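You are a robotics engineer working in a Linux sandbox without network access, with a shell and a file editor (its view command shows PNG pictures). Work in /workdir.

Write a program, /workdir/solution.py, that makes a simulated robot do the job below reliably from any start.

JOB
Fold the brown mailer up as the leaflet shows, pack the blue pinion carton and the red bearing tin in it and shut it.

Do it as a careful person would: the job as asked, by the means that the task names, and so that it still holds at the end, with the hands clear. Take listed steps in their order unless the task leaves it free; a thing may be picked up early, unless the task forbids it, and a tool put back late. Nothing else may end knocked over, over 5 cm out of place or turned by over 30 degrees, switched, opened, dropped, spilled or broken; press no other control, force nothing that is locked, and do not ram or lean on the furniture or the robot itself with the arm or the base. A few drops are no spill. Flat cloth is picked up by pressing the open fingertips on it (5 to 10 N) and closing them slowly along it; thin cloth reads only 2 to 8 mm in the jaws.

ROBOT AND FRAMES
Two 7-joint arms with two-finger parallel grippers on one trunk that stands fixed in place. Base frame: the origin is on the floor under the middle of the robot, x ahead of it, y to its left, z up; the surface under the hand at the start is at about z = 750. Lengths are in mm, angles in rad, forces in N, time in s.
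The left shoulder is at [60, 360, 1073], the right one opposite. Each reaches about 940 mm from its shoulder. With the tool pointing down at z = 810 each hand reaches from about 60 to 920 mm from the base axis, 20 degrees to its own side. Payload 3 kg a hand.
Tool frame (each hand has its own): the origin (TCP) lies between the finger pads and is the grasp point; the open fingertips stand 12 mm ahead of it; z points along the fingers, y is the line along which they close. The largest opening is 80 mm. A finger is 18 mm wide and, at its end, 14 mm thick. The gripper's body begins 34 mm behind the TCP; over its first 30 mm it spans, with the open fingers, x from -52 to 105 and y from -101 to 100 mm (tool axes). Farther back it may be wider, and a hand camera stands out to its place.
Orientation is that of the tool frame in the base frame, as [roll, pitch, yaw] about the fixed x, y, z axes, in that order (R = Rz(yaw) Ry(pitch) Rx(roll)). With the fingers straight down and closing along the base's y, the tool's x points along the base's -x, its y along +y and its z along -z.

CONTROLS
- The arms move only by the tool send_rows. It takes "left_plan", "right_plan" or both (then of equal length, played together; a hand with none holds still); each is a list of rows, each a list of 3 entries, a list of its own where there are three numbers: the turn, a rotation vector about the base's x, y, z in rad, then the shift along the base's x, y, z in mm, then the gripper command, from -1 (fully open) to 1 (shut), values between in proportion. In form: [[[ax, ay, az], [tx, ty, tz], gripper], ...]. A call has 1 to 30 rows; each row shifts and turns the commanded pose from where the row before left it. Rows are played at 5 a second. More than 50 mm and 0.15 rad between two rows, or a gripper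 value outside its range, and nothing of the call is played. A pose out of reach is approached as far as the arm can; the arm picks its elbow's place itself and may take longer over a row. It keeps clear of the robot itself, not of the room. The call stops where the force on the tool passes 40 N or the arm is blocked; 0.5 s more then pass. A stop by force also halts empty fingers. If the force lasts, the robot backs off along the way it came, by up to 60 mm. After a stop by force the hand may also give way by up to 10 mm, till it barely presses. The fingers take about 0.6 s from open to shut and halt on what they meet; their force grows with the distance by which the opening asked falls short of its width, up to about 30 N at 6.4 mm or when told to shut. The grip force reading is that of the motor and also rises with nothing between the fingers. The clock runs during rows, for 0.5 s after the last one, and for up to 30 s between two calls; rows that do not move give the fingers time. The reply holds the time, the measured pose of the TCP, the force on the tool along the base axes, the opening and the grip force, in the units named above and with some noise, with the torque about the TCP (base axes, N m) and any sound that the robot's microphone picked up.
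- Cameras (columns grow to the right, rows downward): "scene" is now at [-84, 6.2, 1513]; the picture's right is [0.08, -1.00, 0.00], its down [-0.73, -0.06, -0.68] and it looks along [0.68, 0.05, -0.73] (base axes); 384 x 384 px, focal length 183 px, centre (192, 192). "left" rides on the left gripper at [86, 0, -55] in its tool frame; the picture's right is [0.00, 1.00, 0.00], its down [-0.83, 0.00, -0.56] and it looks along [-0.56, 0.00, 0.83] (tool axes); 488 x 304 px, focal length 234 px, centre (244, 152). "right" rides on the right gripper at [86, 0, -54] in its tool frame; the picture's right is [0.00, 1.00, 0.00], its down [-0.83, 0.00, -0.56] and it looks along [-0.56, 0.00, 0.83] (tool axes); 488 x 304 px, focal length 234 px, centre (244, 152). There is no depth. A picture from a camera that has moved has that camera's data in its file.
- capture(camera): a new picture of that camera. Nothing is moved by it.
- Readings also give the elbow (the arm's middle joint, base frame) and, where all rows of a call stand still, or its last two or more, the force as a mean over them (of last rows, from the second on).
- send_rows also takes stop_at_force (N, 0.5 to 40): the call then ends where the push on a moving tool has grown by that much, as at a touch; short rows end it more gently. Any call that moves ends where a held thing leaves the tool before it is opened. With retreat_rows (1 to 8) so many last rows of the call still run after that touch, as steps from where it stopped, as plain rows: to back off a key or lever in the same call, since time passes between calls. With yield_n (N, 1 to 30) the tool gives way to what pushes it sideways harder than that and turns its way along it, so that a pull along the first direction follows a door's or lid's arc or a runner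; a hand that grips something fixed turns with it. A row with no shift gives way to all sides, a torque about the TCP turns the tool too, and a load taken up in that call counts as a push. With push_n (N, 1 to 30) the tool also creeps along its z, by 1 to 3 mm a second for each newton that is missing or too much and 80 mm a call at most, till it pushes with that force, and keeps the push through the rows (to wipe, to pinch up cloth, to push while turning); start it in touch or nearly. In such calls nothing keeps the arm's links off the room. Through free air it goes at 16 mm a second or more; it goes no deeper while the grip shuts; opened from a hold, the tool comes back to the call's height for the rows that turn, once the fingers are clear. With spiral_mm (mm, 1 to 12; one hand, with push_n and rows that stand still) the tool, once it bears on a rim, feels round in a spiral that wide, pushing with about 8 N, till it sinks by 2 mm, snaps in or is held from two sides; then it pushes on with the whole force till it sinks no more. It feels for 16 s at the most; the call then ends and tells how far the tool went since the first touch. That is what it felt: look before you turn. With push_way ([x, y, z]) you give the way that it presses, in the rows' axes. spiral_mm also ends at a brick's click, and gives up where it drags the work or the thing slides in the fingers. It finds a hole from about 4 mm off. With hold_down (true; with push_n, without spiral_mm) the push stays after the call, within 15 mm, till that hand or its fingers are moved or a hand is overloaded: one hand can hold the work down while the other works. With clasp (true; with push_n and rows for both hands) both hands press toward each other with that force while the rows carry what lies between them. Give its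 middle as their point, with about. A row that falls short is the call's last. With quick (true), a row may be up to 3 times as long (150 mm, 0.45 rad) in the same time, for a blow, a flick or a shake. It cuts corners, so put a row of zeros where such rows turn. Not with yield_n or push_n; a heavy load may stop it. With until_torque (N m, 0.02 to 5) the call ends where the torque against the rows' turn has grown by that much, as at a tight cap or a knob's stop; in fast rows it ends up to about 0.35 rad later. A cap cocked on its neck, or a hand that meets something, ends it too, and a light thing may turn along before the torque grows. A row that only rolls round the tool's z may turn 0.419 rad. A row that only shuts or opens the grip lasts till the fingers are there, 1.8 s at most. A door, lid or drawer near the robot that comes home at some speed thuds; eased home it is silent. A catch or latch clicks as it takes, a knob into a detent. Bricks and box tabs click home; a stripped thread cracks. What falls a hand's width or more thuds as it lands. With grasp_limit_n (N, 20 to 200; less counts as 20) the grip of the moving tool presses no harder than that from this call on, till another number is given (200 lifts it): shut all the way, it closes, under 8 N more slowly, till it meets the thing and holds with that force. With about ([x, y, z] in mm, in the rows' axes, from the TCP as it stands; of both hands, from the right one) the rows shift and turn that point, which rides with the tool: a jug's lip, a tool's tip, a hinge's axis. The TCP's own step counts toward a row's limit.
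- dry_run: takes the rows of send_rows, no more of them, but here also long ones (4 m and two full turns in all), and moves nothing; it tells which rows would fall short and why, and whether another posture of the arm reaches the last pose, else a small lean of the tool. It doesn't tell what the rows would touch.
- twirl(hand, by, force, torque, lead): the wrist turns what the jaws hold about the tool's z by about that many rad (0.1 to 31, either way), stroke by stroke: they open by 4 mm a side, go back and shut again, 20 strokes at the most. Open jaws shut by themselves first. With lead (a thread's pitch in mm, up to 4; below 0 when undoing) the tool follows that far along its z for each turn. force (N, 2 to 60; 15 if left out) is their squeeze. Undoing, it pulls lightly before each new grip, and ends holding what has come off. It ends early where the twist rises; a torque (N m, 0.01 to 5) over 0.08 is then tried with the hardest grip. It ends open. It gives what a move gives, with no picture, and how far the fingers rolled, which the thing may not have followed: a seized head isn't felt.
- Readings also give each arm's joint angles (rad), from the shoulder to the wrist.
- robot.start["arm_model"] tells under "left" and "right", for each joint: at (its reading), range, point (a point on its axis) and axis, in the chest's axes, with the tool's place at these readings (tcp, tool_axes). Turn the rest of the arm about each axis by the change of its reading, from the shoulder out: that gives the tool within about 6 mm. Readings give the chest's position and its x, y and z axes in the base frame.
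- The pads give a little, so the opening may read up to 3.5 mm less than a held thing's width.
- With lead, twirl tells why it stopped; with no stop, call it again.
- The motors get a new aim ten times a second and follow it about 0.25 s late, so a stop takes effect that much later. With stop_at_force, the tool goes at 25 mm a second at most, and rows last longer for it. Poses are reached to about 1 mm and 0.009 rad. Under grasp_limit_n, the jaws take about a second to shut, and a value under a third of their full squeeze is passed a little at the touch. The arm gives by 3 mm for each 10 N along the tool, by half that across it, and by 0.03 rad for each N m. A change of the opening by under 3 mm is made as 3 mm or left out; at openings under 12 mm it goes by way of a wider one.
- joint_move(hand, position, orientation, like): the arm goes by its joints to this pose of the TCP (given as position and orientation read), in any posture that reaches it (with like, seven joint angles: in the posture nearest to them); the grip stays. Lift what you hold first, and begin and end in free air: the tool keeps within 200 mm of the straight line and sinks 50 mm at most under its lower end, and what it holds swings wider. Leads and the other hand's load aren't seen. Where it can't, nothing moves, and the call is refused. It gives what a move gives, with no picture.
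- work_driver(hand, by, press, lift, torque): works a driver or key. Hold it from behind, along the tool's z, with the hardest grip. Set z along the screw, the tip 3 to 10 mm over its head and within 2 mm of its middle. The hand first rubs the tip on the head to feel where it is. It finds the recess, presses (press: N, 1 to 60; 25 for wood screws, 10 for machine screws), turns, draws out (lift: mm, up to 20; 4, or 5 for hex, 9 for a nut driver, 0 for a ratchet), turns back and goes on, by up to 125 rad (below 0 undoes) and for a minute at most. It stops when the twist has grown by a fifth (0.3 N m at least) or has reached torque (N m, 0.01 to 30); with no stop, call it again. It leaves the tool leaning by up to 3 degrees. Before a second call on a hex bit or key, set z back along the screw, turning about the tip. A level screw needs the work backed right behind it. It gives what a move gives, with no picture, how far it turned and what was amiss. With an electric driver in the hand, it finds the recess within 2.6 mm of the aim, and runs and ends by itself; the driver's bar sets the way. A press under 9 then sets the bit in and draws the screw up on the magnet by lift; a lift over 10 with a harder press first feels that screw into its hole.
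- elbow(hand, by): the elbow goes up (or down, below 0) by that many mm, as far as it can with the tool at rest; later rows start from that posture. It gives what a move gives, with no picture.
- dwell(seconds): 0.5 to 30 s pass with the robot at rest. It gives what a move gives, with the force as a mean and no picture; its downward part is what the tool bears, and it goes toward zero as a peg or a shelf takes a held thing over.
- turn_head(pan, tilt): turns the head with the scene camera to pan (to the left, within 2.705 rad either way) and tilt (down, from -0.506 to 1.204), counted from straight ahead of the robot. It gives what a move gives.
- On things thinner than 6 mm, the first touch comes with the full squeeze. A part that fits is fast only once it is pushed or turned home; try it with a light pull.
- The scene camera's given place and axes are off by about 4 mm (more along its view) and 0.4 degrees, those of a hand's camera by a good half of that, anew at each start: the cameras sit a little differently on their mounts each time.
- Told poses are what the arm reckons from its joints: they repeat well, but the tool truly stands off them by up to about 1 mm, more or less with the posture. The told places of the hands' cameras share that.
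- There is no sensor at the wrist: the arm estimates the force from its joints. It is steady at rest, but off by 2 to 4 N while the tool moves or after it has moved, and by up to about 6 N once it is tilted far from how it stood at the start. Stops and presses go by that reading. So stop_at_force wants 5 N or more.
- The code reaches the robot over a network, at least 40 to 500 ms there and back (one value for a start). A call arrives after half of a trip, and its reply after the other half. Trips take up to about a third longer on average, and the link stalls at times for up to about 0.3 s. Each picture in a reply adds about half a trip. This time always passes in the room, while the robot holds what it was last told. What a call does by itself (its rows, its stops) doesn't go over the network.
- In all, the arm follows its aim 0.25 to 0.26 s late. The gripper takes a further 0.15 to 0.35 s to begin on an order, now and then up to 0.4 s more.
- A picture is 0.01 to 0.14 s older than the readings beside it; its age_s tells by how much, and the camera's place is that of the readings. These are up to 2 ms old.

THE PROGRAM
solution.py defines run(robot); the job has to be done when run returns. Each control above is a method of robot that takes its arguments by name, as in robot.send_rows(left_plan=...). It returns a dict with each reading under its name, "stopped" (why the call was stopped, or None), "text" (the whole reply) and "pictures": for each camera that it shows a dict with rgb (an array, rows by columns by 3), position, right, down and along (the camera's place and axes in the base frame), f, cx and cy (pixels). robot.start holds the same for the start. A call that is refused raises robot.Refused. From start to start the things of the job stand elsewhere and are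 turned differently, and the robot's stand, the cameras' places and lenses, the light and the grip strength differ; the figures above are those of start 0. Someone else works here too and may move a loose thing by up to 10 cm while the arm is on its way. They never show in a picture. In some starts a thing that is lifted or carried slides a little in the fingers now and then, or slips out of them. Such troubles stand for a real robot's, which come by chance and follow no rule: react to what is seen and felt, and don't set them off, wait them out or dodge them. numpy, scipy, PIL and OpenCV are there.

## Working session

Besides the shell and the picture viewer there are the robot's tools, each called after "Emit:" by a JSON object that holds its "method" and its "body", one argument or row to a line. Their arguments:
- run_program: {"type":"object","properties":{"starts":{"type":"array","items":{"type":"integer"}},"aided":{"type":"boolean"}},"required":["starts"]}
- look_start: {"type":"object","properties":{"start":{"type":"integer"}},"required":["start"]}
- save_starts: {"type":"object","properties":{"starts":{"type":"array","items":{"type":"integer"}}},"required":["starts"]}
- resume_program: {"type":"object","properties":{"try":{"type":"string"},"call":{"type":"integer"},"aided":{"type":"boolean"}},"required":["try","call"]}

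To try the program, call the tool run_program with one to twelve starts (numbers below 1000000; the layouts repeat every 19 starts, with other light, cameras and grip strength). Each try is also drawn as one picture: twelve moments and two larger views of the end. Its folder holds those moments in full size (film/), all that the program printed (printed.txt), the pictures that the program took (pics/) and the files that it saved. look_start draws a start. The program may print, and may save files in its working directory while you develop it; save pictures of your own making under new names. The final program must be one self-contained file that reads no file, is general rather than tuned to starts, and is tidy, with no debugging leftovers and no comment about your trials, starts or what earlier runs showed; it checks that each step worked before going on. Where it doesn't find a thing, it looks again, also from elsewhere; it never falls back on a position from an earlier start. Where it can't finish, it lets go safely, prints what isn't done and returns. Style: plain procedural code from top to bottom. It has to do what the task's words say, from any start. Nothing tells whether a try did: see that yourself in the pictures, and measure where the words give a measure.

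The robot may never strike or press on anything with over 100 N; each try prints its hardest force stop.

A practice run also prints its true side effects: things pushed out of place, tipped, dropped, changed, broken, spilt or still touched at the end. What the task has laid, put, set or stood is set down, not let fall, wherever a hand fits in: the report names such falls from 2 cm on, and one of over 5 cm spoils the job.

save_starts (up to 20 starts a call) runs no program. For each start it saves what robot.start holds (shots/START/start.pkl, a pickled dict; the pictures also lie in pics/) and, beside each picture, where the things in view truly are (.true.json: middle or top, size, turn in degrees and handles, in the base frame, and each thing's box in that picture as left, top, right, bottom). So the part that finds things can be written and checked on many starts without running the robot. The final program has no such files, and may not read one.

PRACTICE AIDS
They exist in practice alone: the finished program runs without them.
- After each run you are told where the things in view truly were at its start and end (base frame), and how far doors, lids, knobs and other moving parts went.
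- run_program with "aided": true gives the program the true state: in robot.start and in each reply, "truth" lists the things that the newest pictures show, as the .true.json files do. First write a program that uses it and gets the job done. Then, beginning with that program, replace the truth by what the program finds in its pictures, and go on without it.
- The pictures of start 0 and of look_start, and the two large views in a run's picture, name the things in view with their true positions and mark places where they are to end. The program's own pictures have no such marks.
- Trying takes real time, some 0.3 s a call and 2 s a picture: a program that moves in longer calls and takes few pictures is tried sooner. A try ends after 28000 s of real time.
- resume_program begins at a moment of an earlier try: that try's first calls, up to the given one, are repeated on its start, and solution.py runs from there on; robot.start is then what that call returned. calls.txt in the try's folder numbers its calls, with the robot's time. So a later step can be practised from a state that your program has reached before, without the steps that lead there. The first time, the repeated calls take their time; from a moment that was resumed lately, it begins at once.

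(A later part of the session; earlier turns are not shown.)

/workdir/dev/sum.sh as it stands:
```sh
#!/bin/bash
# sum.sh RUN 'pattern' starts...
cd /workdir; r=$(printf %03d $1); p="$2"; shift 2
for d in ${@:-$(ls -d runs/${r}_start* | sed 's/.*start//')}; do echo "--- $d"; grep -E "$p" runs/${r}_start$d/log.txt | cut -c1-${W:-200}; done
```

View /workdir/runs/045_start3/film.png

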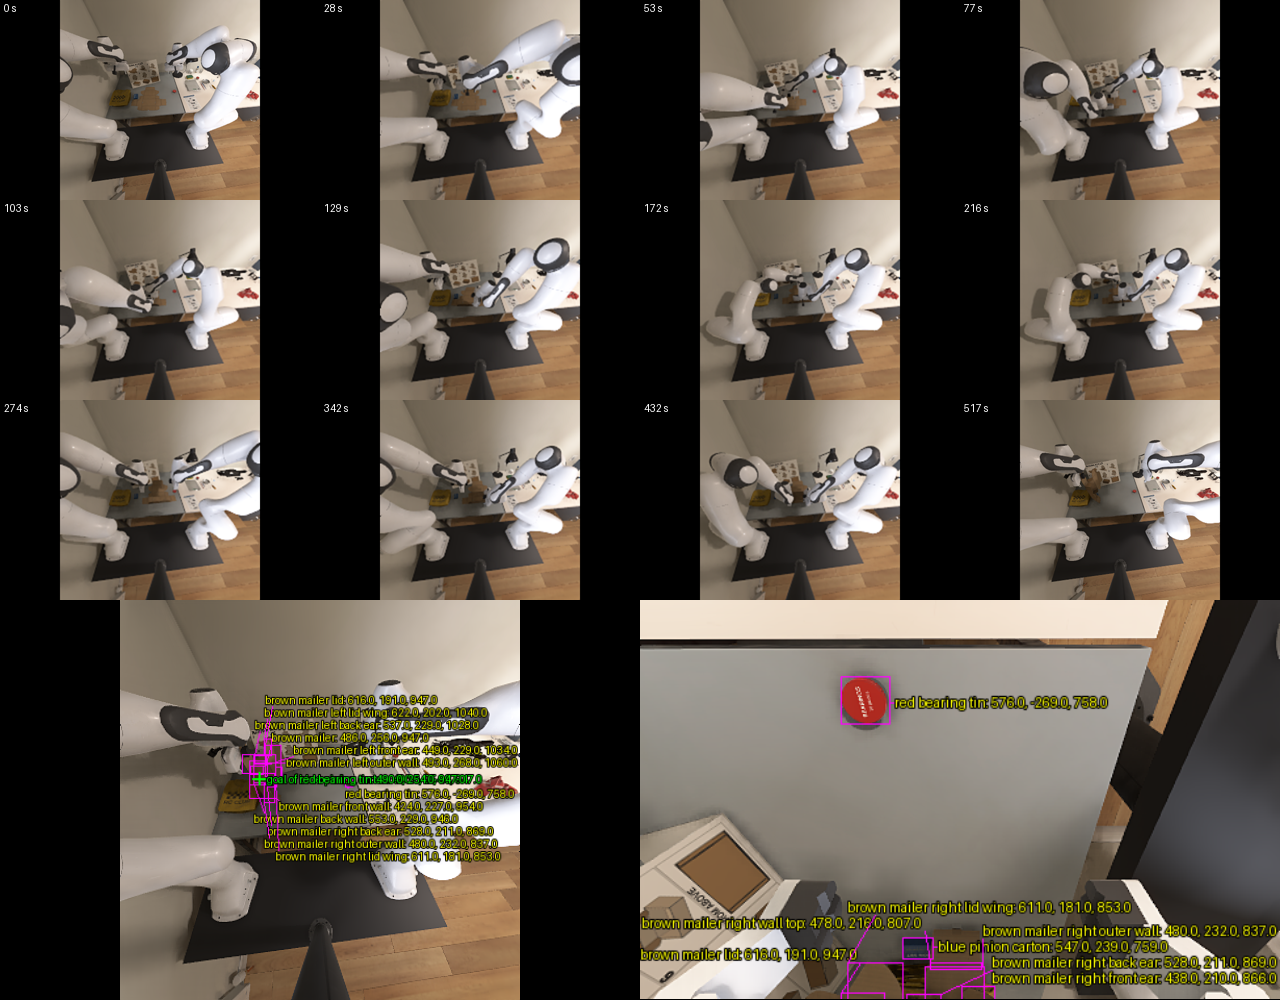

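```bash
cd /workdir; for s in 0 7 12 13 15 8 6; do echo "--- $s"; awk '/== 6/{f=1} /== 8/{f=0} f' runs/045_start$s/log.txt | grep -E 'crease_inner' | cut -c1-170 | sed -E 's/lfe=[0-9]+ //;s/lbe=[0-9]+ //;s/rfe=[0-9]+ //;s/rbe=[0-9]+ //' | grep -v '\.J' | grep -v LOOK; done
```

```text
--- 0
189 crease_inner t=330 l p[-28. 214.  23.] F[ 0. -2.  1.] g12 | F=87 B=60 lI=28 | [-2. -0.  1.] y0 t0
190 crease_inner t=332 l p[-29. 131.  46.] F[2. 0. 3.] g12 | F=87 B=60 lO=8 lT=10 lI=125 | [-2. -0.  1.] y0 t0
191 crease_inner t=334 l p[-28. 115.  27.] F[-1.  0.  1.] g12 | F=87 B=60 lT=11 lI=155 | [-2. -0.  1.] y0 t0
192 crease_inner t=334 l p[-28. 112.  21.] F[ 2. -0.  3.] g12 | F=87 B=60 lT=22 lI=154 | [-2. -0.  1.] y0 t0
193 crease_inner.W t=338 | F=87 B=60 lT=22 lI=154 | [-2. -0.  1.] y0 t0
194 crease_inner t=340 l p[-28. 118.  32.] F[ 1. -1.  2.] g12 | F=87 B=60 lT=14 lI=146 | [-2. -0.  1.] y0 t0
195 crease_inner t=341 l p[-27. 180.  62.] F[-1. -1. -0.] g12 | F=87 B=60 lT=9 lI=89 | [-2. -0.  1.] y0 t0
196 crease_inner t=344 l p[-27. 193. 151.] F[1. 0. 1.] g12 | F=87 B=60 lT=9 lI=89 | [-2. -0.  1.] y0 t0
274 crease_inner t=475 r p[ -28. -132.   46.] F[ 0. -2. -2.] g12 | F=87 B=89 lO=90 lI=86 rO=8 rT=11 rI=123 | [-0.  1.  2.] y-0 t0
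275 crease_inner t=477 r p[ -27. -112.   21.] F[-0. -2.  1.] g11 | F=87 B=87 lO=90 lI=87 rT=21 rI=154 rw=-5 | [1. 3. 2.] y1 t0
276 crease_inner.W t=480 | F=87 B=87 lO=90 lI=87 rT=21 rI=154 rw=-5 | [1. 3. 1.] y1 t0
277 crease_inner t=483 r p[ -28. -194.  152.] F[ 0. -0. -1.] g12 | F=87 B=88 L=-47 lO=90 lI=87 rT=8 rI=89 | [-0.  1.  2.] y-0 t0
--- 7
192 crease_inner t=379 l p[-29. 214.  24.] F[ 1. -0. -2.] g12 | F=87 B=60 lI=24 | [ 0. -0.  2.] y-0 t0
193 crease_inner t=380 l p[-28. 207.  31.] F[ 0. -0. -1.] g12 | F=86 B=60 lT=3 lI=31 | [ 0. -1.  1.] y-0 t0
194 crease_inner.E t=382 l p[-28. 208.  31.] F[ 1.  1. -0.] g12 | F=86 B=60 lT=3 lI=30 | [ 0. -1.  2.] y-0 t0
195 crease_inner t=384 l p[-28. 132.  46.] F[ 1.  1. -0.] g12 | F=86 B=60 lO=4 lT=11 lI=121 | [ 0. -1.  1.] y-0 t0
196 crease_inner t=386 l p[-28. 115.  28.] F[1. 1. 0.] g12 | F=86 B=60 lT=9 lI=155 | [ 0. -1.  1.] y-0 t0
197 crease_inner t=387 l p[-28. 112.  21.] F[ 0. -0.  2.] g12 | F=86 B=60 lT=20 lI=154 | [ 0. -1.  1.] y-0 t0
198 crease_inner.W t=391 | F=86 B=60 lT=21 lI=154 | [ 0. -1.  1.] y-0 t0
199 crease_inner t=393 l p[-28. 118.  31.] F[ 1. -0. -1.] g12 | F=87 B=60 lT=13 lI=146 | [-1. -0.  2.] y-0 t0
200 crease_inner t=396 l p[-28. 193. 151.] F[-0.  0. -0.] g12 | F=87 B=60 lT=9 lI=90 | [-1. -0.  2.] y-0 t0
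279 crease_inner t=541 r p[ -28. -132.   47.] F[-1. -3. -1.] g12 | F=88 B=89 lO=90 lI=92 rO=9 rT=11 rI=125 | [ 2. -1.  2.] y0 t1
280 crease_inner t=543 r p[ -28. -112.   22.] F[-0. -3.  2.] g12 | F=87 B=88 lO=90 lI=93 rT=20 rI=154 rw=-5 | [ 3. -1.  2.] y1 t0
281 crease_inner.W t=546 | F=87 B=88 lO=90 lI=93 rT=21 rI=154 rw=-5 | [ 3. -1.  1.] y1 t0
282 crease_inner t=550 r p[ -29. -193.  152.] F[ 0.  0. -1.] g12 | F=87 B=88 L=-47 lO=90 lI=93 rT=8 rI=89 | [ 2. -1.  2.] y0 t0
--- 12
274 crease_inner t=488 l p[-28. 208.  31.] F[-1.  2. -2.] g12 | F=87 B=60 lT=4 lI=32 | [ 0. -0.  2.] y-1 t0
275 crease_inner t=489 l p[-28. 202.  38.] F[-1.  2. -2.] g12 ELBOW420 | F=87 B=60 lO=2 lT=6 lI=37 | [ 0. -0.  2.] y-1 t0
276 crease_inner.E t=491 l p[-28. 202.  38.] F[-1.  2. -1.] g12 | F=87 B=60 lO=3 lT=5 lI=35 | [ 0. -0.  2.] y-1 t0
277 crease_inner t=493 l p[-28. 132.  46.] F[-1.  2. -1.] g12 | F=87 B=60 lO=6 lT=12 lI=122 | [ 0. -1.  2.] y-1 t0
278 crease_inner t=496 l p[-28. 115.  27.] F[0. 2. 0.] g12 | F=87 B=60 lT=10 lI=155 | [ 0. -0.  2.] y-1 t0
279 crease_inner t=497 l p[-29. 113.  20.] F[-1.  1.  2.] g12 | F=87 B=60 lT=22 lI=154 | [ 0. -0.  1.] y-1 t0
280 crease_inner.W t=500 | F=87 B=60 lT=22 lI=154 | [ 0. -0.  2.] y-1 t0
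281 crease_inner t=502 l p[-29. 118.  31.] F[ 0.  0. -1.] g12 | F=87 B=60 lT=14 lI=146 | [ 0. -0.  2.] y-1 t0
282 crease_inner t=505 l p[-29. 193. 152.] F[ 0.  2. -2.] g12 | F=87 B=60 lT=9 lI=90 | [ 0. -0.  2.] y0 t0
360 crease_inner t=647 r p[ -29. -132.   45.] F[-1.  0. -2.] g12 | F=88 B=89 lO=90 lI=87 rO=9 rT=11 rI=126 | [ 2. -1.  2.] y0 t1
361 crease_inner t=649 r p[ -27. -113.   20.] F[-1. -3.  3.] g12 | F=87 B=87 lO=90 lI=88 rT=22 rI=154 rw=-4 | [2. 0. 2.] y0 t0
362 crease_inner.W t=652 | F=87 B=87 lO=90 lI=88 rT=22 rI=154 rw=-4 | [2. 0. 2.] y0 t0
363 crease_inner t=656 r p[ -29. -194.  151.] F[-1. -2. -1.] g12 | F=87 B=88 L=-47 lO=90 lI=88 rT=10 rI=89 | [ 1. -1.  2.] y0 t1
--- 13
187 crease_inner t=358 l p[-29. 213.  23.] F[-2. -1.  0.] g12 | F=87 B=60 lI=28 | [1. 0. 2.] y-0 t0
188 crease_inner t=360 l p[-28. 131.  46.] F[-2.  2.  1.] g12 | F=86 B=60 lO=6 lT=12 lI=123 | [ 1. -1.  1.] y-0 t0
189 crease_inner t=362 l p[-28. 116.  27.] F[-2.  2.  2.] g12 | F=87 B=60 lT=10 lI=155 | [ 1. -1.  2.] y-0 t0
190 crease_inner t=363 l p[-29. 112.  21.] F[1. 1. 2.] g12 | F=86 B=60 lT=21 lI=154 | [1. 0. 1.] y-0 t0
191 crease_inner.W t=366 | F=86 B=60 lT=21 lI=154 | [1. 0. 1.] y-0 t0
192 crease_inner t=368 l p[-28. 118.  32.] F[-2. -1.  0.] g12 | F=86 B=60 lT=13 lI=146 | [1. 0. 2.] y-0 t0
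193 crease_inner t=369 l p[-29. 180.  62.] F[-2.  0.  2.] g12 | F=87 B=60 lT=9 lI=90 | [1. 0. 2.] y-0 t0
194 crease_inner t=372 l p[-28. 193. 152.] F[-0. -0. -0.] g12 | F=87 B=60 lT=9 lI=90 | [1. 0. 2.] y-0 t0
270 crease_inner t=512 r p[ -28. -131.   46.] F[-0. -0.  1.] g12 | F=88 B=89 lO=90 lI=88 rO=9 rT=12 rI=124 | [ 1. -0.  2.] y0 t1
271 crease_inner t=514 r p[ -27. -112.   21.] F[-0. -0.  2.] g12 | F=87 B=88 lO=90 lI=89 rT=21 rI=154 rw=-5 | [2. 1. 2.] y1 t0
272 crease_inner.W t=518 | F=87 B=88 lO=90 lI=89 rT=21 rI=154 rw=-5 | [2. 2. 1.] y1 t0
273 crease_inner t=521 r p[ -27. -193.  153.] F[-0.  3. -1.] g12 | F=87 B=88 L=-46 lO=90 lI=89 rT=9 rI=89 | [ 1. -1.  2.] y0 t0
--- 15
189 crease_inner t=340 l p[-28. 213.  23.] F[-1.  2. -1.] g12 | F=87 B=59 lI=26 | [-0. -1.  2.] y-1 t0
190 crease_inner t=342 l p[-28. 132.  47.] F[-1.  4. -0.] g12 | F=87 B=59 lO=4 lT=11 lI=122 | [-0. -1.  2.] y-1 t0
191 crease_inner t=344 l p[-28. 116.  27.] F[-2.  5.  1.] g12 | F=87 B=59 lT=10 lI=155 | [-0. -1.  1.] y-1 t0
192 crease_inner t=344 l p[-27. 112.  22.] F[-1.  1.  3.] g12 | F=87 B=59 lT=21 lI=154 | [-0. -1.  1.] y-1 t0
193 crease_inner.W t=348 | F=87 B=59 lT=21 lI=154 | [-0. -1.  1.] y-1 t0
194 crease_inner t=349 l p[-28. 119.  32.] F[-1.  1. -1.] g12 | F=87 B=59 lT=13 lI=146 | [-0. -1.  2.] y-1 t0
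195 crease_inner t=352 l p[-27. 193. 153.] F[ 0.  3. -2.] g12 | F=87 B=59 lT=8 lI=90 | [-0. -1.  1.] y-1 t0
281 crease_inner t=491 r p[ -28. -133.   46.] F[ 1. -1.  2.] g12 | F=88 B=89 lO=90 lT=92 lI=87 rO=4 rT=12 rI=122 | [3. 1. 2.] y0 t1
282 crease_inner t=493 r p[ -28. -113.   21.] F[-2. -4.  5.] g12 | F=87 B=88 lO=90 lT=92 lI=87 rT=21 rI=154 rw=-3 | [3. 2. 2.] y0 t0
283 crease_inner.W t=497 | F=87 B=88 lO=90 lT=92 lI=87 rT=21 rI=154 rw=-3 | [3. 2. 2.] y0 t0
284 crease_inner t=500 r p[ -28. -193.  152.] F[-1.  0.  2.] g12 | F=87 B=88 L=-47 lO=90 lT=92 lI=87 rT=9 rI=89 | [3. 1. 2.] y0 t0
--- 8
184 crease_inner t=384 l p[-28. 214.  23.] F[ 1. -0.  2.] g12 | F=86 B=60 lI=28 | [ 1. -0.  2.] y0 t0
185 crease_inner t=386 l p[-28. 132.  46.] F[1. 1. 1.] g12 | F=86 B=60 lO=10 lT=11 lI=124 | [ 1. -0.  1.] y0 t0
186 crease_inner t=388 l p[-28. 116.  28.] F[0. 1. 3.] g12 | F=86 B=60 lT=10 lI=155 | [ 1. -0.  2.] y0 t0
187 crease_inner t=389 l p[-28. 113.  21.] F[ 2. -0.  5.] g12 | F=86 B=60 lT=21 lI=154 | [ 1. -0.  1.] y0 t0
188 crease_inner.W t=393 | F=86 B=60 lT=21 lI=154 | [ 1. -0.  1.] y0 t0
189 crease_inner t=394 l p[-28. 119.  32.] F[ 1. -1.  1.] g12 | F=86 B=60 lT=13 lI=145 | [ 1. -0.  1.] y0 t0
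190 crease_inner t=398 l p[-29. 194. 152.] F[ 3. -2.  2.] g12 | F=86 B=60 lT=9 lI=90 | [ 0. -0.  2.] y0 t0
290 crease_inner t=582 r p[ -30. -132.   45.] F[ 1. -1.  3.] g12 | F=88 B=90 lO=90 lI=87 rO=6 rT=112 rI=16 | [1. 2. 2.] y0 t1
291 crease_inner t=584 r p[ -28. -112.   22.] F[-1. -5.  7.] g12 | F=87 B=88 lO=90 lI=87 rT=156 rI=16 rw=-3 | [2. 3. 2.] y1 t0
292 crease_inner.W t=588 | F=87 B=88 lO=90 lI=87 rT=156 rI=17 rw=-3 | [2. 3. 2.] y1 t0
293 crease_inner t=592 r p[ -29. -193.  151.] F[-1.  0.  0.] g12 | F=87 B=88 L=-47 lO=90 lI=87 rT=156 rI=16 | [1. 1. 2.] y0 t0
--- 6
206 crease_inner t=356 l p[-29. 208.  31.] F[-1.  0.  1.] g12 | F=86 B=60 lT=2 lI=33 | [ 1. -1.  1.] y-0 t0
207 crease_inner t=358 l p[-29. 131.  46.] F[1. 2. 0.] g12 | F=86 B=60 lO=8 lT=12 lI=122 | [ 2. -1.  1.] y-0 t0
208 crease_inner t=360 l p[-28. 115.  27.] F[-1.  2.  3.] g12 | F=86 B=60 lT=10 lI=155 | [ 2. -1.  1.] y-0 t0
209 crease_inner t=361 l p[-29. 111.  21.] F[-2.  1.  2.] g12 | F=86 B=60 lT=21 lI=154 | [ 1. -1.  1.] y-0 t0
210 crease_inner.W t=365 | F=87 B=60 lT=21 lI=154 | [ 1. -1.  1.] y-0 t0
211 crease_inner t=366 l p[-29. 131.  44.] F[-1.  1.  2.] g12 | F=87 B=60 lT=11 lI=125 | [1. 0. 1.] y-0 t0
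212 crease_inner t=368 l p[-29. 193. 152.] F[-1. -1.  0.] g12 | F=87 B=60 lT=9 lI=90 | [1. 0. 1.] y-0 t0
289 crease_inner t=501 r p[ -28. -132.   46.] F[-1. -5.  3.] g12 | F=88 B=89 lO=90 lI=87 rO=9 rT=12 rI=125 | [1. 0. 3.] y0 t1
290 crease_inner t=503 r p[ -27. -112.   21.] F[-2. -1.  2.] g12 | F=87 B=88 lO=90 lI=88 rT=21 rI=154 rw=-4 | [2. 1. 2.] y1 t0
291 crease_inner.W t=506 | F=87 B=88 lO=90 lI=88 rT=22 rI=154 rw=-5 | [2. 1. 1.] y1 t0
292 crease_inner t=510 r p[ -28. -193.  152.] F[ 1. -1. -0.] g12 | F=87 B=88 L=-46 lO=90 lI=88 rT=9 rI=89 | [-0. -1.  2.] y0 t0
```

```bash
cd /workdir; awk '/== 7/{f=1} /== 8/{f=0} f' runs/045_start8/log.txt | sed -E 's/lfe=[0-9]+ //;s/lbe=[0-9]+ //;s/rfe=[0-9]+ //;s/rbe=[0-9]+ //; s/the force on the tool passed its limit at//; s/\(the readings[^|]*//; s/lO=90 lI=87//; s/ q[-0-9.,]+//' | cut -c1-190 | head -75
```

```text
== 7 rolling the right side wall call 247 t=511
248 approach.J t=517 l p[-55.  70. 144.] F[ 0. -2.  0.] g36 | F=90 B=90 L=-48 lO=90 lT=93 lI=87 | [ 0. -0.  1.] y0 t0
249 approach t=519 l p[-55.  70. 144.] F[ 0. -2.  0.] g60 | F=90 B=90 L=-48 lO=90 lT=93 lI=87 | [ 0. -0.  1.] y0 t0
250 LOOK approach r 0.2s d(-0.4 -0.1 -0.1)n11 F=90+1 B=90-0 L=-48-1 lfe=89-5 lbe=89-1 lO=90-1 lT=93-3 lI=87+3 rfe=87+1 rbe=87-2 moved 0.5
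251 take_front t=522 l p[-55.  55.  54.] F[ 2. -1. -0.] g60 | F=90 B=90 L=-48 lO=90 lT=93 lI=87 | [ 1. -0.  1.] y0 t0
252 take_front t=525 l p[-54.  55.  54.] F[ 0. -1.  1.] g3 | F=89 B=90 L=-47 lO=90 lT=92 lI=87 | [-0. -0.  3.] y0 t2
253 hold_front t=527 l p[-55.  54.  54.] F[-0. -2. 14.] g3 | F=89 B=90 L=-47 lO=90 lT=92 lI=87 | [-0. -1.  3.] y0 t2
254 crease_inner.J t=528 r p[ -28. -215.  110.] F[-0.  2.  0.] g80 | F=89 B=90 lO=90 lT=92 lI=87 | [-1. -1.  3.] y0 t2
255 LOOK crease_inner r 0.1s d(0.0 0.6 -0.0)n11 F=89-2 B=90-0 L=-47-2 lbe=89-1 lO=90-0 lI=87+3 rfe=87+0 rbe=87-2 moved 1.9
256 pry t=531 r p[ -28. -225.   15.] F[1. 1. 0.] g12 | F=89 B=90 L=-47  | [1. 0. 3.] y0 t2
257 pry t=533 r p[ -28. -224.   12.] F[-0.  4.  6.] g12 | F=89 B=90 L=-47  | [1. 0. 3.] y0 t2
258 pry t=534 r p[ -27. -225.   14.] F[ 2.  1. -0.] g12 | F=89 B=90 L=-47  | [1. 0. 3.] y0 t2
259 pry t=536 r p[ -28. -224.   14.] F[ 2. -1.  1.] g12 | F=89 B=90 L=-47  | [1. 0. 3.] y0 t2
260 pry t=537 r p[ -28. -225.   13.] F[ 0. -1.  1.] g12 | F=89 B=90 L=-47  | [1. 0. 3.] y0 t2
261 pry t=538 r p[ -28. -218.   12.] F[ 1. -1. -0.] g11 | F=89 B=90 L=-47  | [1. 1. 3.] y0 t2
262 pry t=540 r p[ -28. -217.   13.] F[ 1. -3.  1.] g11 | F=89 B=90 L=-47  | [2. 2. 3.] y0 t2
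263 pry t=542 r p[ -28. -217.   12.] F[ 1.  1. -0.] g12 STOP stopped in row 1 (right hand):  40 N | F=89 B=90 L=-47  | [1. 2. 3.] y0 t1
264 pry t=543 l p[-52.  56.  53.] F[ 1.  4. 12.] g3 | F=89 B=90 L=-47  | [2. 2. 3.] y0 t2
265 pry t=544 r p[ -29. -216.   13.] F[ 1. -6.  2.] g12 | F=89 B=90 L=-47  | [2. 3. 3.] y0 t2
266 pry t=545 r p[ -29. -217.   12.] F[-0. -2.  0.] g12 STOP stopped in row 1 (right hand):  40 N | F=89 B=90 L=-47  | [1. 2. 3.] y0 t2
267 pry t=547 l p[-52.  56.  53.] F[3. 3. 4.] g3 | F=89 B=90 L=-47  | [2. 2. 3.] y0 t2
268 pry t=548 r p[ -29. -218.   12.] F[-0. -3.  3.] g11 STOP stopped in row 2 (right hand):  40 N | F=89 B=90 L=-47  | [2. 2. 3.] y0 t2
269 pry t=549 l p[-52.  55.  53.] F[3. 2. 5.] g3 | F=89 B=90 L=-47  | [2. 1. 3.] y0 t2
270 pry t=550 r p[ -28. -218.   12.] F[ 2. -0.  1.] g12 STOP stopped in row 2 (right hand):  40 N | F=89 B=90 L=-47  | [2. 2. 3.] y0 t2
271 pry t=552 l p[-52.  56.  53.] F[ 2. -0. 10.] g3 | F=89 B=90 L=-47  | [2. 1. 3.] y0 t2
272 pry t=554 r p[ -27. -226.   44.] F[-1.  0.  1.] g12 | F=88 B=90 L=-47  rT=3 rI=2 | [1. 0. 3.] y0 t1
273 GLANCE right inner wall 7 1.7
274 pry t=556 r p[ -28. -224.   17.] F[1. 1. 1.] g12 | F=88 B=90 L=-47  rT=3 rI=2 | [1. 0. 2.] y0 t1
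275 pry t=558 r p[ -28. -225.   13.] F[-2. -0.  1.] g12 | F=88 B=90 L=-47  rT=3 rI=2 | [1. 0. 2.] y0 t1
276 pry t=559 r p[ -28. -225.   13.] F[ 1. -0.  0.] g12 | F=88 B=90 L=-47  rT=3 rI=2 | [1. 0. 2.] y0 t1
277 pry t=560 r p[ -28. -225.   14.] F[ 0. -1.  1.] g12 | F=88 B=90 L=-47  rT=3 rI=2 | [1. 0. 2.] y0 t1
278 pry t=562 r p[ -28. -225.   14.] F[0. 0. 0.] g12 | F=88 B=90 L=-47  rT=3 rI=2 | [2. 1. 2.] y0 t1
279 pry t=563 r p[ -28. -218.   13.] F[2. 1. 1.] g12 STOP stopped in row 5 (right hand):  40 N | F=88 B=90 L=-47  rT=3 rI=2 | [2. 1. 2.] y0 t1
280 pry t=565 l p[-53.  55.  52.] F[1. 0. 4.] g3 | F=88 B=90 L=-47  rT=3 rI=2 | [1. 1. 3.] y0 t1
281 pry t=566 r p[ -29. -218.   12.] F[-3. -1.  2.] g11 STOP stopped in row 2 (right hand):  40 N | F=88 B=90 L=-47  rT=4 rI=2 | [1. 1. 2.] y0 t1
282 pry t=568 l p[-53.  55.  52.] F[ 0. -1.  2.] g3 STOP stopped in row 2 (right hand):  40 N | F=88 B=90 L=-47  rT=4 rI=2 | [1. 1. 3.] y0 t1
283 pry t=569 r p[ -29. -217.   12.] F[ 1. -3.  0.] g12 | F=88 B=90 L=-47  rT=4 rI=2 | [1. 1. 3.] y0 t1
284 pry t=570 r p[ -29. -217.   13.] F[ 0. -3.  0.] g12 | F=88 B=90 L=-47  rT=4 rI=2 | [1. 2. 3.] y0 t1
285 pry t=572 r p[ -28. -217.   12.] F[-1. -1. 11.] g12 | F=88 B=90 L=-47  rT=4 rI=2 | [1. 2. 3.] y0 t1
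286 pry t=575 r p[ -29. -185.   60.] F[ 2. -3.  2.] g12 | F=88 B=90  rT=42 rI=21 | [2. 3. 2.] y0 t1
287 pry t=577 r p[ -28. -226.   43.] F[ 1. -1. -0.] g12 | F=88 B=90 L=-47  rT=17 rI=7 | [1. 1. 2.] y0 t1
288 GLANCE right inner wall 29 7.1
289 pry t=579 r p[ -28. -224.   16.] F[ 2. -0.  0.] g12 | F=88 B=90 L=-47  rT=17 rI=7 | [1. 1. 2.] y0 t1
290 crease_inner t=582 r p[ -30. -132.   45.] F[ 1. -1.  3.] g12 | F=88 B=90  rO=6 rT=112 rI=16 | [1. 2. 2.] y0 t1
291 crease_inner t=584 r p[ -28. -112.   22.] F[-1. -5.  7.] g12 | F=87 B=88  rT=156 rI=16 rw=-3 | [2. 3. 2.] y1 t0
292 crease_inner.W t=588 | F=87 B=88  rT=156 rI=17 rw=-3 | [2. 3. 2.] y1 t0
293 crease_inner t=592 r p[ -29. -193.  151.] F[-1.  0.  0.] g12 | F=87 B=88 L=-47  rT=156 rI=16 | [1. 1. 2.] y0 t0
294 LOOK crease_inner r 0.3s d(2.6 3.3 -1.4)n10 F=87-1 B=88+0 L=-47-2 lfe=89-5 lbe=89-1 lO=90-0 lI=87+3 rfe=106-19 rbe=106-22 rT=156-125 moved 7.1
295 raise_side.J t=596 r p[   0. -155.  139.] F[ 1.  1. -2.] g12 | F=87 B=88  rT=155 rI=15 | [-3. -3.  2.] y1 t0
296 raise_side t=598 r p[  -0. -156.  139.] F[ 2. -1.  1.] g80 | F=87 B=88  rT=93 rI=7 | [-3. -3.  2.] y1 t0
297 raise_side t=600 r p[   0. -151.   49.] F[1. 1. 2.] g80 | F=87 B=88  rT=93 rI=7 | [-3. -2.  2.] y1 t0
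298 raise_side t=603 r p[  -1. -152.   49.] F[-2.  4. -0.] g3 | F=87 B=88  rT=79 rI=9 | [-3. -4.  2.] y1 t0
299 raise_side t=607 r p[ -1. -70. 112.] F[-2. -3. -1.] g3 | F=87 L=-47  rO=90 rT=16 | [-1. -2.  4.] y1 t1
300 raise_side.W t=612 | F=87 L=-47  rO=90 rT=17 | [-1. -2.  4.] y1 t1
301 raise_side t=614 r p[  -1. -110.  104.] F[-3. -1.  0.] g3 | F=87 B=88  rO=59 rT=36 rI=4 | [-2. -4.  3.] y1 t1
302 raise_side t=616 r p[  -0. -110.  104.] F[-2. -0. -0.] g60 | F=87 B=88  rO=50 rT=41 rI=4 | [-3. -3.  2.] y1 t1
303 raise_side t=618 r p[ -1. -99. 163.] F[ 0.  2. -0.] g60 | F=87 B=88  rO=50 rT=41 rI=4 | [-3. -3.  2.] y1 t1
304 raise_side.J t=621 r p[  20. -160.  200.] F[-1.  0.  2.] g60 | F=87 B=88 L=-47 lO=90 lI=88 rT=41 rI=4 | [-3. -3.  2.] y1 t1
305 raise_side t=623 r p[  20. -160.  200.] F[-1.  0.  2.] g80 | F=87 B=88 L=-47 lO=90 lI=88 rT=41 rI=4 | [-3. -3.  2.] y1 t1
306 LOOK raise_side r 0.2s d(0.2 0.1 -0.2)n9 F=87-0 B=88-0 lfe=89-5 lbe=89-1 lO=90+0 lT=92-2 lI=88+3 rfe=87+0 rT=41-28 rI=4+33 moved 5.5
307 roll_side.J t=627 r p[  -0. -187.  168.] F[ 1.  1. -0.] g80 | F=87 B=88 lO=90 lT=92 lI=88 rT=41 rI=4 | [-0. -0.  2.] y-0 t1
308 roll_side t=629 r p[   0. -187.  168.] F[ 1.  1. -1.] g55 | F=87 B=88 lO=90 lT=92 lI=88 rT=41 rI=4 | [-0. -0.  2.] y-0 t1
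309 roll_side t=630 r p[   0. -187.   80.] F[1. 0. 1.] g55 | F=87 B=88 lO=90 lT=92 lI=88 rO=50 rT=41 rI=4 | [-0. -0.  2.] y-0 t1
310 roll_side t=635 r p[  0. -80.  79.] F[ 3. -0.  2.] g55 | F=87 lO=90 lT=92 lI=88 rO=88 rT=59 rI=6 | [-0. -0.  2.] y-0 t1
311 roll_side t=638 r p[  0. -65.  66.] F[ 0. -0.  1.] g45 | F=88 B=89 lO=90 lT=92 lI=88 rO=89 rT=93 rI=9 | [-1. -0.  2.] y-0 t0
312 roll_side t=641 r p[  1. -74.  44.] F[2. 1. 2.] g22 | F=88 B=89 lO=90 lT=92 lI=88 rO=90 rT=100 rI=58 | [-1. -0.  2.] y-0 t0
313 let_front t=642 l p[-55.  55.  54.] F[ 1. -1. -3.] g3 | F=88 B=89 lO=90 lT=92 lI=88 rO=90 rT=100 rI=59 | [-1.  1.  3.] y-0 t1
314 let_front t=645 l p[-54.  55.  56.] F[ 2. -2. -1.] g40 | F=88 B=89 lO=90 lT=92 lI=88 rO=90 rT=100 rI=59 | [-1. -0.  1.] y-0 t0
315 let_front t=646 l p[-54.  85. 145.] F[ 0. -1.  0.] g40 | F=88 B=89 lO=90 lT=92 lI=88 rO=90 rT=100 rI=59 | [-1. -0.  1.] y-0 t0
316 roll_side t=648 r p[  1. -76.  43.] F[0. 1. 6.] g20 | F=88 B=89 lO=90 lT=92 lI=88 rO=89 rT=96 rI=66 | [-1. -1.  1.] y-0 t0
317 roll_side t=650 r p[  1. -77.  43.] F[-4.  5. 22.] g21 | F=88 B=89 lO=90 lT=92 lI=88 rO=89 rT=96 rI=66 | [-1. -2.  1.] y-0 t0
318 roll_side t=652 r p[  1. -76.  44.] F[-5.  4. 22.] g20 | F=88 B=89 lO=90 lT=92 lI=88 rO=90 rT=91 rI=71 | [-0. -2.  1.] y-0 t0
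319 roll_side t=654 r p[  2. -76.  44.] F[-4.  6. 20.] g20 | F=88 B=89 lO=90 lT=92 lI=88 rO=90 rT=90 rI=72 | [-0. -2.  1.] y-0 t0
320 roll_side t=656 r p[  3. -76.  44.] F[1. 2. 4.] g17 STOP stopped in row 7 (right hand):  41 N | F=88 B=89 lO=90 lT=92 lI=88 rO=90 rT=79 rI=89 | [ 1. -0.  1.] y-0 t0
321 roll_side t=660 r p[  3. -76.  45.] F[1. 0. 2.] g13 STOP stopped in row 14 (right hand):  40 N | F=88 B=89 lO=90 lT=92 lI=88 rO=90 rT=70 rI=103 | [2. 2. 1.] y-0 t0
```

```bash
cd /workdir; W=100 dev/sum.sh 45 'GLANCE|STUCK|REFUSED|leant|near the' 
```

```text
--- 0
41 GLANCE front 21 21.1
91 GLANCE tuck 10 11.9
100 GLANCE tuck 25 25.6
187 GLANCE left inner wall 29 27.5
272 GLANCE right inner wall 25 23.0
--- 12
42 GLANCE front 20 19.6
92 GLANCE tuck -1 -0.1
102 GLANCE tuck -1 -0.1
111 GLANCE tuck -1 -0.2
121 GLANCE tuck -1 -0.1
130 GLANCE tuck -1 -0.1
139 GLANCE tuck -1 -0.2
STUCK the tuck would not come up off the table
171 GLANCE tuck 0 -0.6
180 GLANCE tuck 22 22.4
265 GLANCE left inner wall 4 1.3
272 GLANCE left inner wall 25 23.7
358 GLANCE right inner wall 25 23.3
--- 13
39 GLANCE front 21 20.3
88 GLANCE tuck 9 10.4
97 GLANCE tuck 25 26.5
185 GLANCE left inner wall 28 27.7
268 GLANCE right inner wall 26 23.6
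--- 15
41 GLANCE front 20 20.2
90 GLANCE tuck 13 14.5
100 GLANCE tuck 24 24.9
187 GLANCE left inner wall 26 25.4
269 GLANCE right inner wall 5 1.3
279 GLANCE right inner wall 24 22.9
--- 3
46 GLANCE front 19 19.5
100 GLANCE tuck 6 7.2
108 GLANCE tuck 24 25.0
193 GLANCE left inner wall 25 23.7
STUCK the left hand cannot get to where it has to work
--- 6
43 GLANCE front 20 20.1
96 GLANCE tuck 12 14.0
110 GLANCE tuck 23 24.3
204 GLANCE left inner wall 29 28.2
287 GLANCE right inner wall 26 23.5
--- 7
40 GLANCE front 21 20.4
86 GLANCE tuck 12 13.6
98 GLANCE tuck 24 24.5
183 GLANCE left inner wall 4 1.1
190 GLANCE left inner wall 25 23.8
277 GLANCE right inner wall 25 23.8
--- 8
41 GLANCE front 20 20.0
87 GLANCE tuck 12 13.7
96 GLANCE tuck 25 25.9
182 GLANCE left inner wall 28 27.1
273 GLANCE right inner wall 7 1.7
288 GLANCE right inner wall 29 7.1
```

```bash
cd /workdir; cl() { sed -E 's/lfe=[0-9]+ //;s/lbe=[0-9]+ //;s/rfe=[0-9]+ //;s/rbe=[0-9]+ //; s/the force on the tool passed its limit at//; s/\(the readings[^|]*//; s/lO=90 lI=87//; s/ q[-0-9.,]+//' | cut -c1-150; }; awk '$1>=76 && $1<=112' runs/045_start12/log.txt | cl; echo; awk '$1>=158 && $1<=181' runs/045_start12/log.txt | cl; echo;  awk '$1>=80 && $1<=101' runs/045_start0/log.txt | cl
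```

```text
76 hold_floor t=131 r p[-30. -35.  19.] F[-2.  2. -1.] g64 | F=74 | [ 1. -1.  2.] y0 t0
77 hold_floor t=132 r p[-30. -34.  16.] F[-3. -1.  4.] g64 | F=74 | [ 1. -1.  1.] y0 t0
78 hold_floor t=134 r p[-30. -34.  16.] F[-7. -5. 21.] g64 | F=74 | [ 1. -0.  1.] y0 t0
79 lift_lid.J t=136 l p[222. -11. 124.] F[-2.  2. -0.] g80 | F=74 | [ 2. -0.  1.] y0 t0
80 LOOK lift_lid l 0.1s d(-0.8 0.7 0.2)n13 F=74+2 moved 0.8
81 pry t=138 l p[232. -10.  18.] F[-1.  1. -0.] g80 STOP stopped in row 5 (left hand):  40 N | F=74 | [ 1. -0.  1.] y0 t0
82 pry t=140 r p[-30. -34.  16.] F[-8. -4. 23.] g64 | F=74 | [ 1. -0.  1.] y0 t0
83 pry t=141 l p[232. -10.  18.] F[-1.  1. -0.] g80 | F=74 | [ 1. -0.  1.] y0 t0
84 pry t=143 l p[234. -11.  15.] F[-3.  1.  4.] g80 | F=74 | [ 1. -0.  1.] y0 t0
85 pry t=144 l p[233. -10.  17.] F[-0.  1. -2.] g80 | F=74 | [ 1. -0.  1.] y0 t0
86 pry t=146 l p[226. -10.  16.] F[1. 2. 0.] g80 | F=74 | [ 1. -0.  1.] y0 t0
87 pry t=146 l p[224. -10.  16.] F[2. 1. 2.] g80 | F=74 | [ 1. -0.  1.] y0 t0
88 pry t=147 l p[223. -10.  16.] F[2. 1. 2.] g80 | F=74 | [ 1. -0.  1.] y0 t0
89 pry t=149 l p[223. -10.  16.] F[-1.  1.  7.] g80 | F=74 | [ 1. -0.  1.] y0 t0
90 pry t=152 l p[199. -10.  53.] F[ 0.  2. -1.] g80 | F=74 | [ 1. -0.  1.] y0 t0
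91 pry t=153 l p[233. -10.  41.] F[-2.  1. -0.] g80 | F=74 | [ 1. -0.  1.] y0 t0
92 GLANCE tuck -1 -0.1
93 pry t=155 l p[233. -10.  20.] F[-1.  1.  1.] g80 | F=74 | [ 1. -0.  1.] y0 t0
94 pry t=156 l p[232. -11.  16.] F[-1.  1.  0.] g80 | F=74 | [ 1. -0.  1.] y0 t0
95 pry t=157 l p[233.  -9.  16.] F[-1.  1. -1.] g80 | F=74 | [ 1. -0.  1.] y0 t0
96 pry t=160 l p[226. -10.  16.] F[2. 1. 1.] g80 | F=74 | [ 1. -0.  1.] y0 t0
97 pry t=160 l p[224. -10.  16.] F[2. 2. 2.] g80 | F=74 | [ 1. -0.  1.] y0 t0
98 pry t=161 l p[224. -10.  16.] F[2. 2. 2.] g80 | F=74 | [ 1. -0.  1.] y0 t0
99 pry t=163 l p[224. -10.  16.] F[-2.  4.  8.] g80 | F=74 | [ 1. -0.  1.] y0 t0
100 pry t=166 l p[200. -10.  53.] F[ 1.  1. -1.] g80 | F=74 | [ 1. -0.  1.] y0 t0
101 pry t=168 l p[234. -10.  41.] F[-2.  1. -0.] g80 | F=74 | [ 1. -0.  1.] y0 t0
102 GLANCE tuck -1 -0.1
103 pry t=170 l p[233. -10.  20.] F[-1.  1. -1.] g80 | F=74 | [ 1. -0.  1.] y0 t0
104 pry t=171 l p[234. -10.  16.] F[-1.  1. -0.] g80 | F=74 | [ 1. -0.  1.] y0 t0
105 pry t=173 l p[226. -10.  16.] F[-0.  2.  0.] g80 | F=74 | [ 1. -0.  1.] y0 t0
106 pry t=174 l p[223. -10.  16.] F[2. 2. 1.] g80 | F=74 | [ 1. -0.  1.] y0 t0
107 pry t=174 l p[223. -10.  16.] F[2. 2. 1.] g80 | F=74 | [ 1. -0.  1.] y0 t0
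108 pry t=176 l p[223. -10.  16.] F[-2.  5.  6.] g80 | F=74 | [ 1. -0.  1.] y0 t0
109 pry t=179 l p[198. -10.  53.] F[-0.  1. -2.] g80 | F=74 | [ 1. -0.  1.] y0 t0
110 pry t=181 l p[233. -10.  40.] F[-0.  1. -1.] g80 | F=74 | [ 1. -0.  1.] y0 t0
111 GLANCE tuck -1 -0.2
112 pry t=182 l p[232. -10.  20.] F[-0.  1. -1.] g80 | F=74 | [ 1. -0.  1.] y0 t0

158 hold_floor t=258 r p[-30. -35.  16.] F[-2. -1.  4.] g64 | F=73 | [ 1. -0.  1.] y0 t0
159 hold_floor t=260 r p[-30. -34.  16.] F[-7. -7. 24.] g64 | F=73 | [ 1. -0.  1.] y0 t0
160 lift_lid.J t=262 l p[223. -11. 124.] F[-0.  1.  1.] g80 | F=73 | [ 1. -0.  1.] y0 t0
161 LOOK lift_lid l 0.1s d(-0.9 0.4 0.2)n13 F=73+2 moved 0.5
162 pry t=264 l p[233. -11.  18.] F[-0.  2. -1.] g80 | F=73 | [ 1. -0.  1.] y-0 t0
163 pry t=266 l p[233. -10.  14.] F[-1.  0.  2.] g80 | F=73 | [ 1. -0.  1.] y-0 t0
164 pry t=267 l p[233. -10.  14.] F[-1.  1.  0.] g80 | F=73 | [ 1. -0.  1.] y-0 t0
165 pry t=268 l p[233. -10.  15.] F[-1.  1.  0.] g80 | F=73 | [ 1. -0.  1.] y-0 t0
166 pry t=269 l p[228. -10.  16.] F[ 4.  2. -1.] g80 | F=73 | [ 1. -0.  1.] y-0 t0
167 pry t=270 l p[228. -10.  16.] F[ 7.  1. -1.] g80 | F=73 | [ 1. -0.  1.] y-0 t0
168 pry t=272 l p[228. -10.  14.] F[6. 1. 1.] g80 | F=73 | [ 1. -0.  1.] y-0 t0
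169 pry t=274 l p[201. -10.  54.] F[ 0.  2. -0.] g80 | F=73 | [-0.  1.  1.] y-0 t0
170 pry t=276 l p[234. -11.  42.] F[-0.  1. -1.] g80 | F=73 | [-0.  1.  1.] y-0 t0
171 GLANCE tuck 0 -0.6
172 pry t=278 l p[233. -11.  19.] F[-1.  2. -0.] g80 | F=73 | [-0.  1.  1.] y-0 t0
173 pry t=279 l p[233. -11.  15.] F[-2.  2. -0.] g80 | F=73 | [-0.  1.  1.] y-0 t0
174 pry t=280 l p[233. -11.  15.] F[-2.  2. -0.] g80 | F=73 | [1. 1. 1.] y-0 t0
175 pry t=281 l p[233.  -9.  14.] F[-1.  2. -1.] g80 | F=73 | [1. 1. 1.] y-0 t0
176 pry t=283 l p[227. -10.  16.] F[ 5.  1. -1.] g80 | F=73 | [1. 1. 1.] y-0 t0
177 pry t=284 l p[227. -10.  13.] F[3. 1. 3.] g80 | F=73 | [1. 1. 1.] y-0 t0
178 pry t=287 l p[205.  -8.  57.] F[7. 2. 2.] g80 | F=73 t=52 | [-1.  2.  1.] y1 t0
179 pry t=289 l p[233. -10.  40.] F[-1.  1. -1.] g80 | F=73 t=22 | [-0.  2.  1.] y1 t0
180 GLANCE tuck 22 22.4
181 pry t=290 l p[233. -10.  19.] F[-1.  1.  0.] g80 | F=73 t=22 | [-0.  2.  1.] y1 t0

80 lift_lid.J t=124 l p[222. -11. 124.] F[ 0. -1. -1.] g80 | F=75 | [-1. -0.  1.] y-0 t0
81 LOOK lift_lid l 0.1s d(1.2 0.0 -0.1)n13 F=75+0 moved 0.7
82 pry t=126 l p[232. -10.  18.] F[1. 1. 1.] g80 | F=75 | [-1.  0.  1.] y-0 t0
83 pry t=128 l p[233. -10.  15.] F[-1.  2.  3.] g80 | F=75 | [-1.  0.  1.] y-0 t0
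84 pry t=129 l p[233. -10.  16.] F[-1.  0. -0.] g80 | F=75 | [-1.  0.  1.] y-0 t0
85 pry t=130 l p[234. -10.  16.] F[-1. -0.  0.] g80 | F=75 | [-1.  0.  1.] y-0 t0
86 pry t=132 l p[227. -10.  16.] F[ 3. -3.  0.] g80 | F=75 | [-1.  0.  1.] y-0 t0
87 pry t=132 l p[226.  -9.  16.] F[ 7. -2.  0.] g80 | F=75 | [-1.  0.  1.] y1 t0
88 pry t=134 l p[226.  -9.  15.] F[ 6. -0.  3.] g80 | F=75 | [-1.  0.  1.] y1 t0
89 pry t=136 l p[200.  -9.  54.] F[1. 0. 0.] g80 | F=75 t=12 | [-3.  1.  1.] y1 t0
90 pry t=138 l p[234. -10.  42.] F[ 1. -2.  2.] g80 | F=75 t=12 | [-3.  1.  1.] y1 t0
91 GLANCE tuck 10 11.9
92 pry t=140 l p[233.  -9.  20.] F[ 0. -1.  1.] g80 | F=75 t=12 | [-3.  1.  1.] y1 t0
93 pry t=141 l p[233.  -9.  16.] F[0. 0. 2.] g80 | F=75 t=12 | [-3.  1.  1.] y1 t0
94 pry t=142 l p[226. -10.  15.] F[-2. -1.  0.] g80 | F=75 t=12 | [-3.  1.  1.] y1 t0
95 pry t=143 l p[224. -10.  16.] F[ 2. -2.  1.] g80 | F=75 t=13 | [-3.  1.  1.] y1 t0
96 pry t=144 l p[223. -10.  17.] F[ 7. -3.  1.] g80 | F=75 t=14 | [-3.  1.  1.] y1 t0
97 pry t=145 l p[223. -10.  15.] F[ 7. -0.  3.] g80 | F=75 t=12 | [-3.  1.  1.] y1 t0
98 pry t=148 l p[200. -10.  52.] F[5. 0. 3.] g80 | F=75 t=57 | [-3.  1.  1.] y1 t0
99 pry t=150 l p[234. -10.  41.] F[-1.  0.  1.] g80 | F=75 t=26 | [-2.  1.  1.] y1 t0
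100 GLANCE tuck 25 25.6
101 pry t=151 l p[233. -10.  20.] F[ 1. -1.  1.] g80 | F=75 t=26 | [-2.  1.  1.] y1 t0
```

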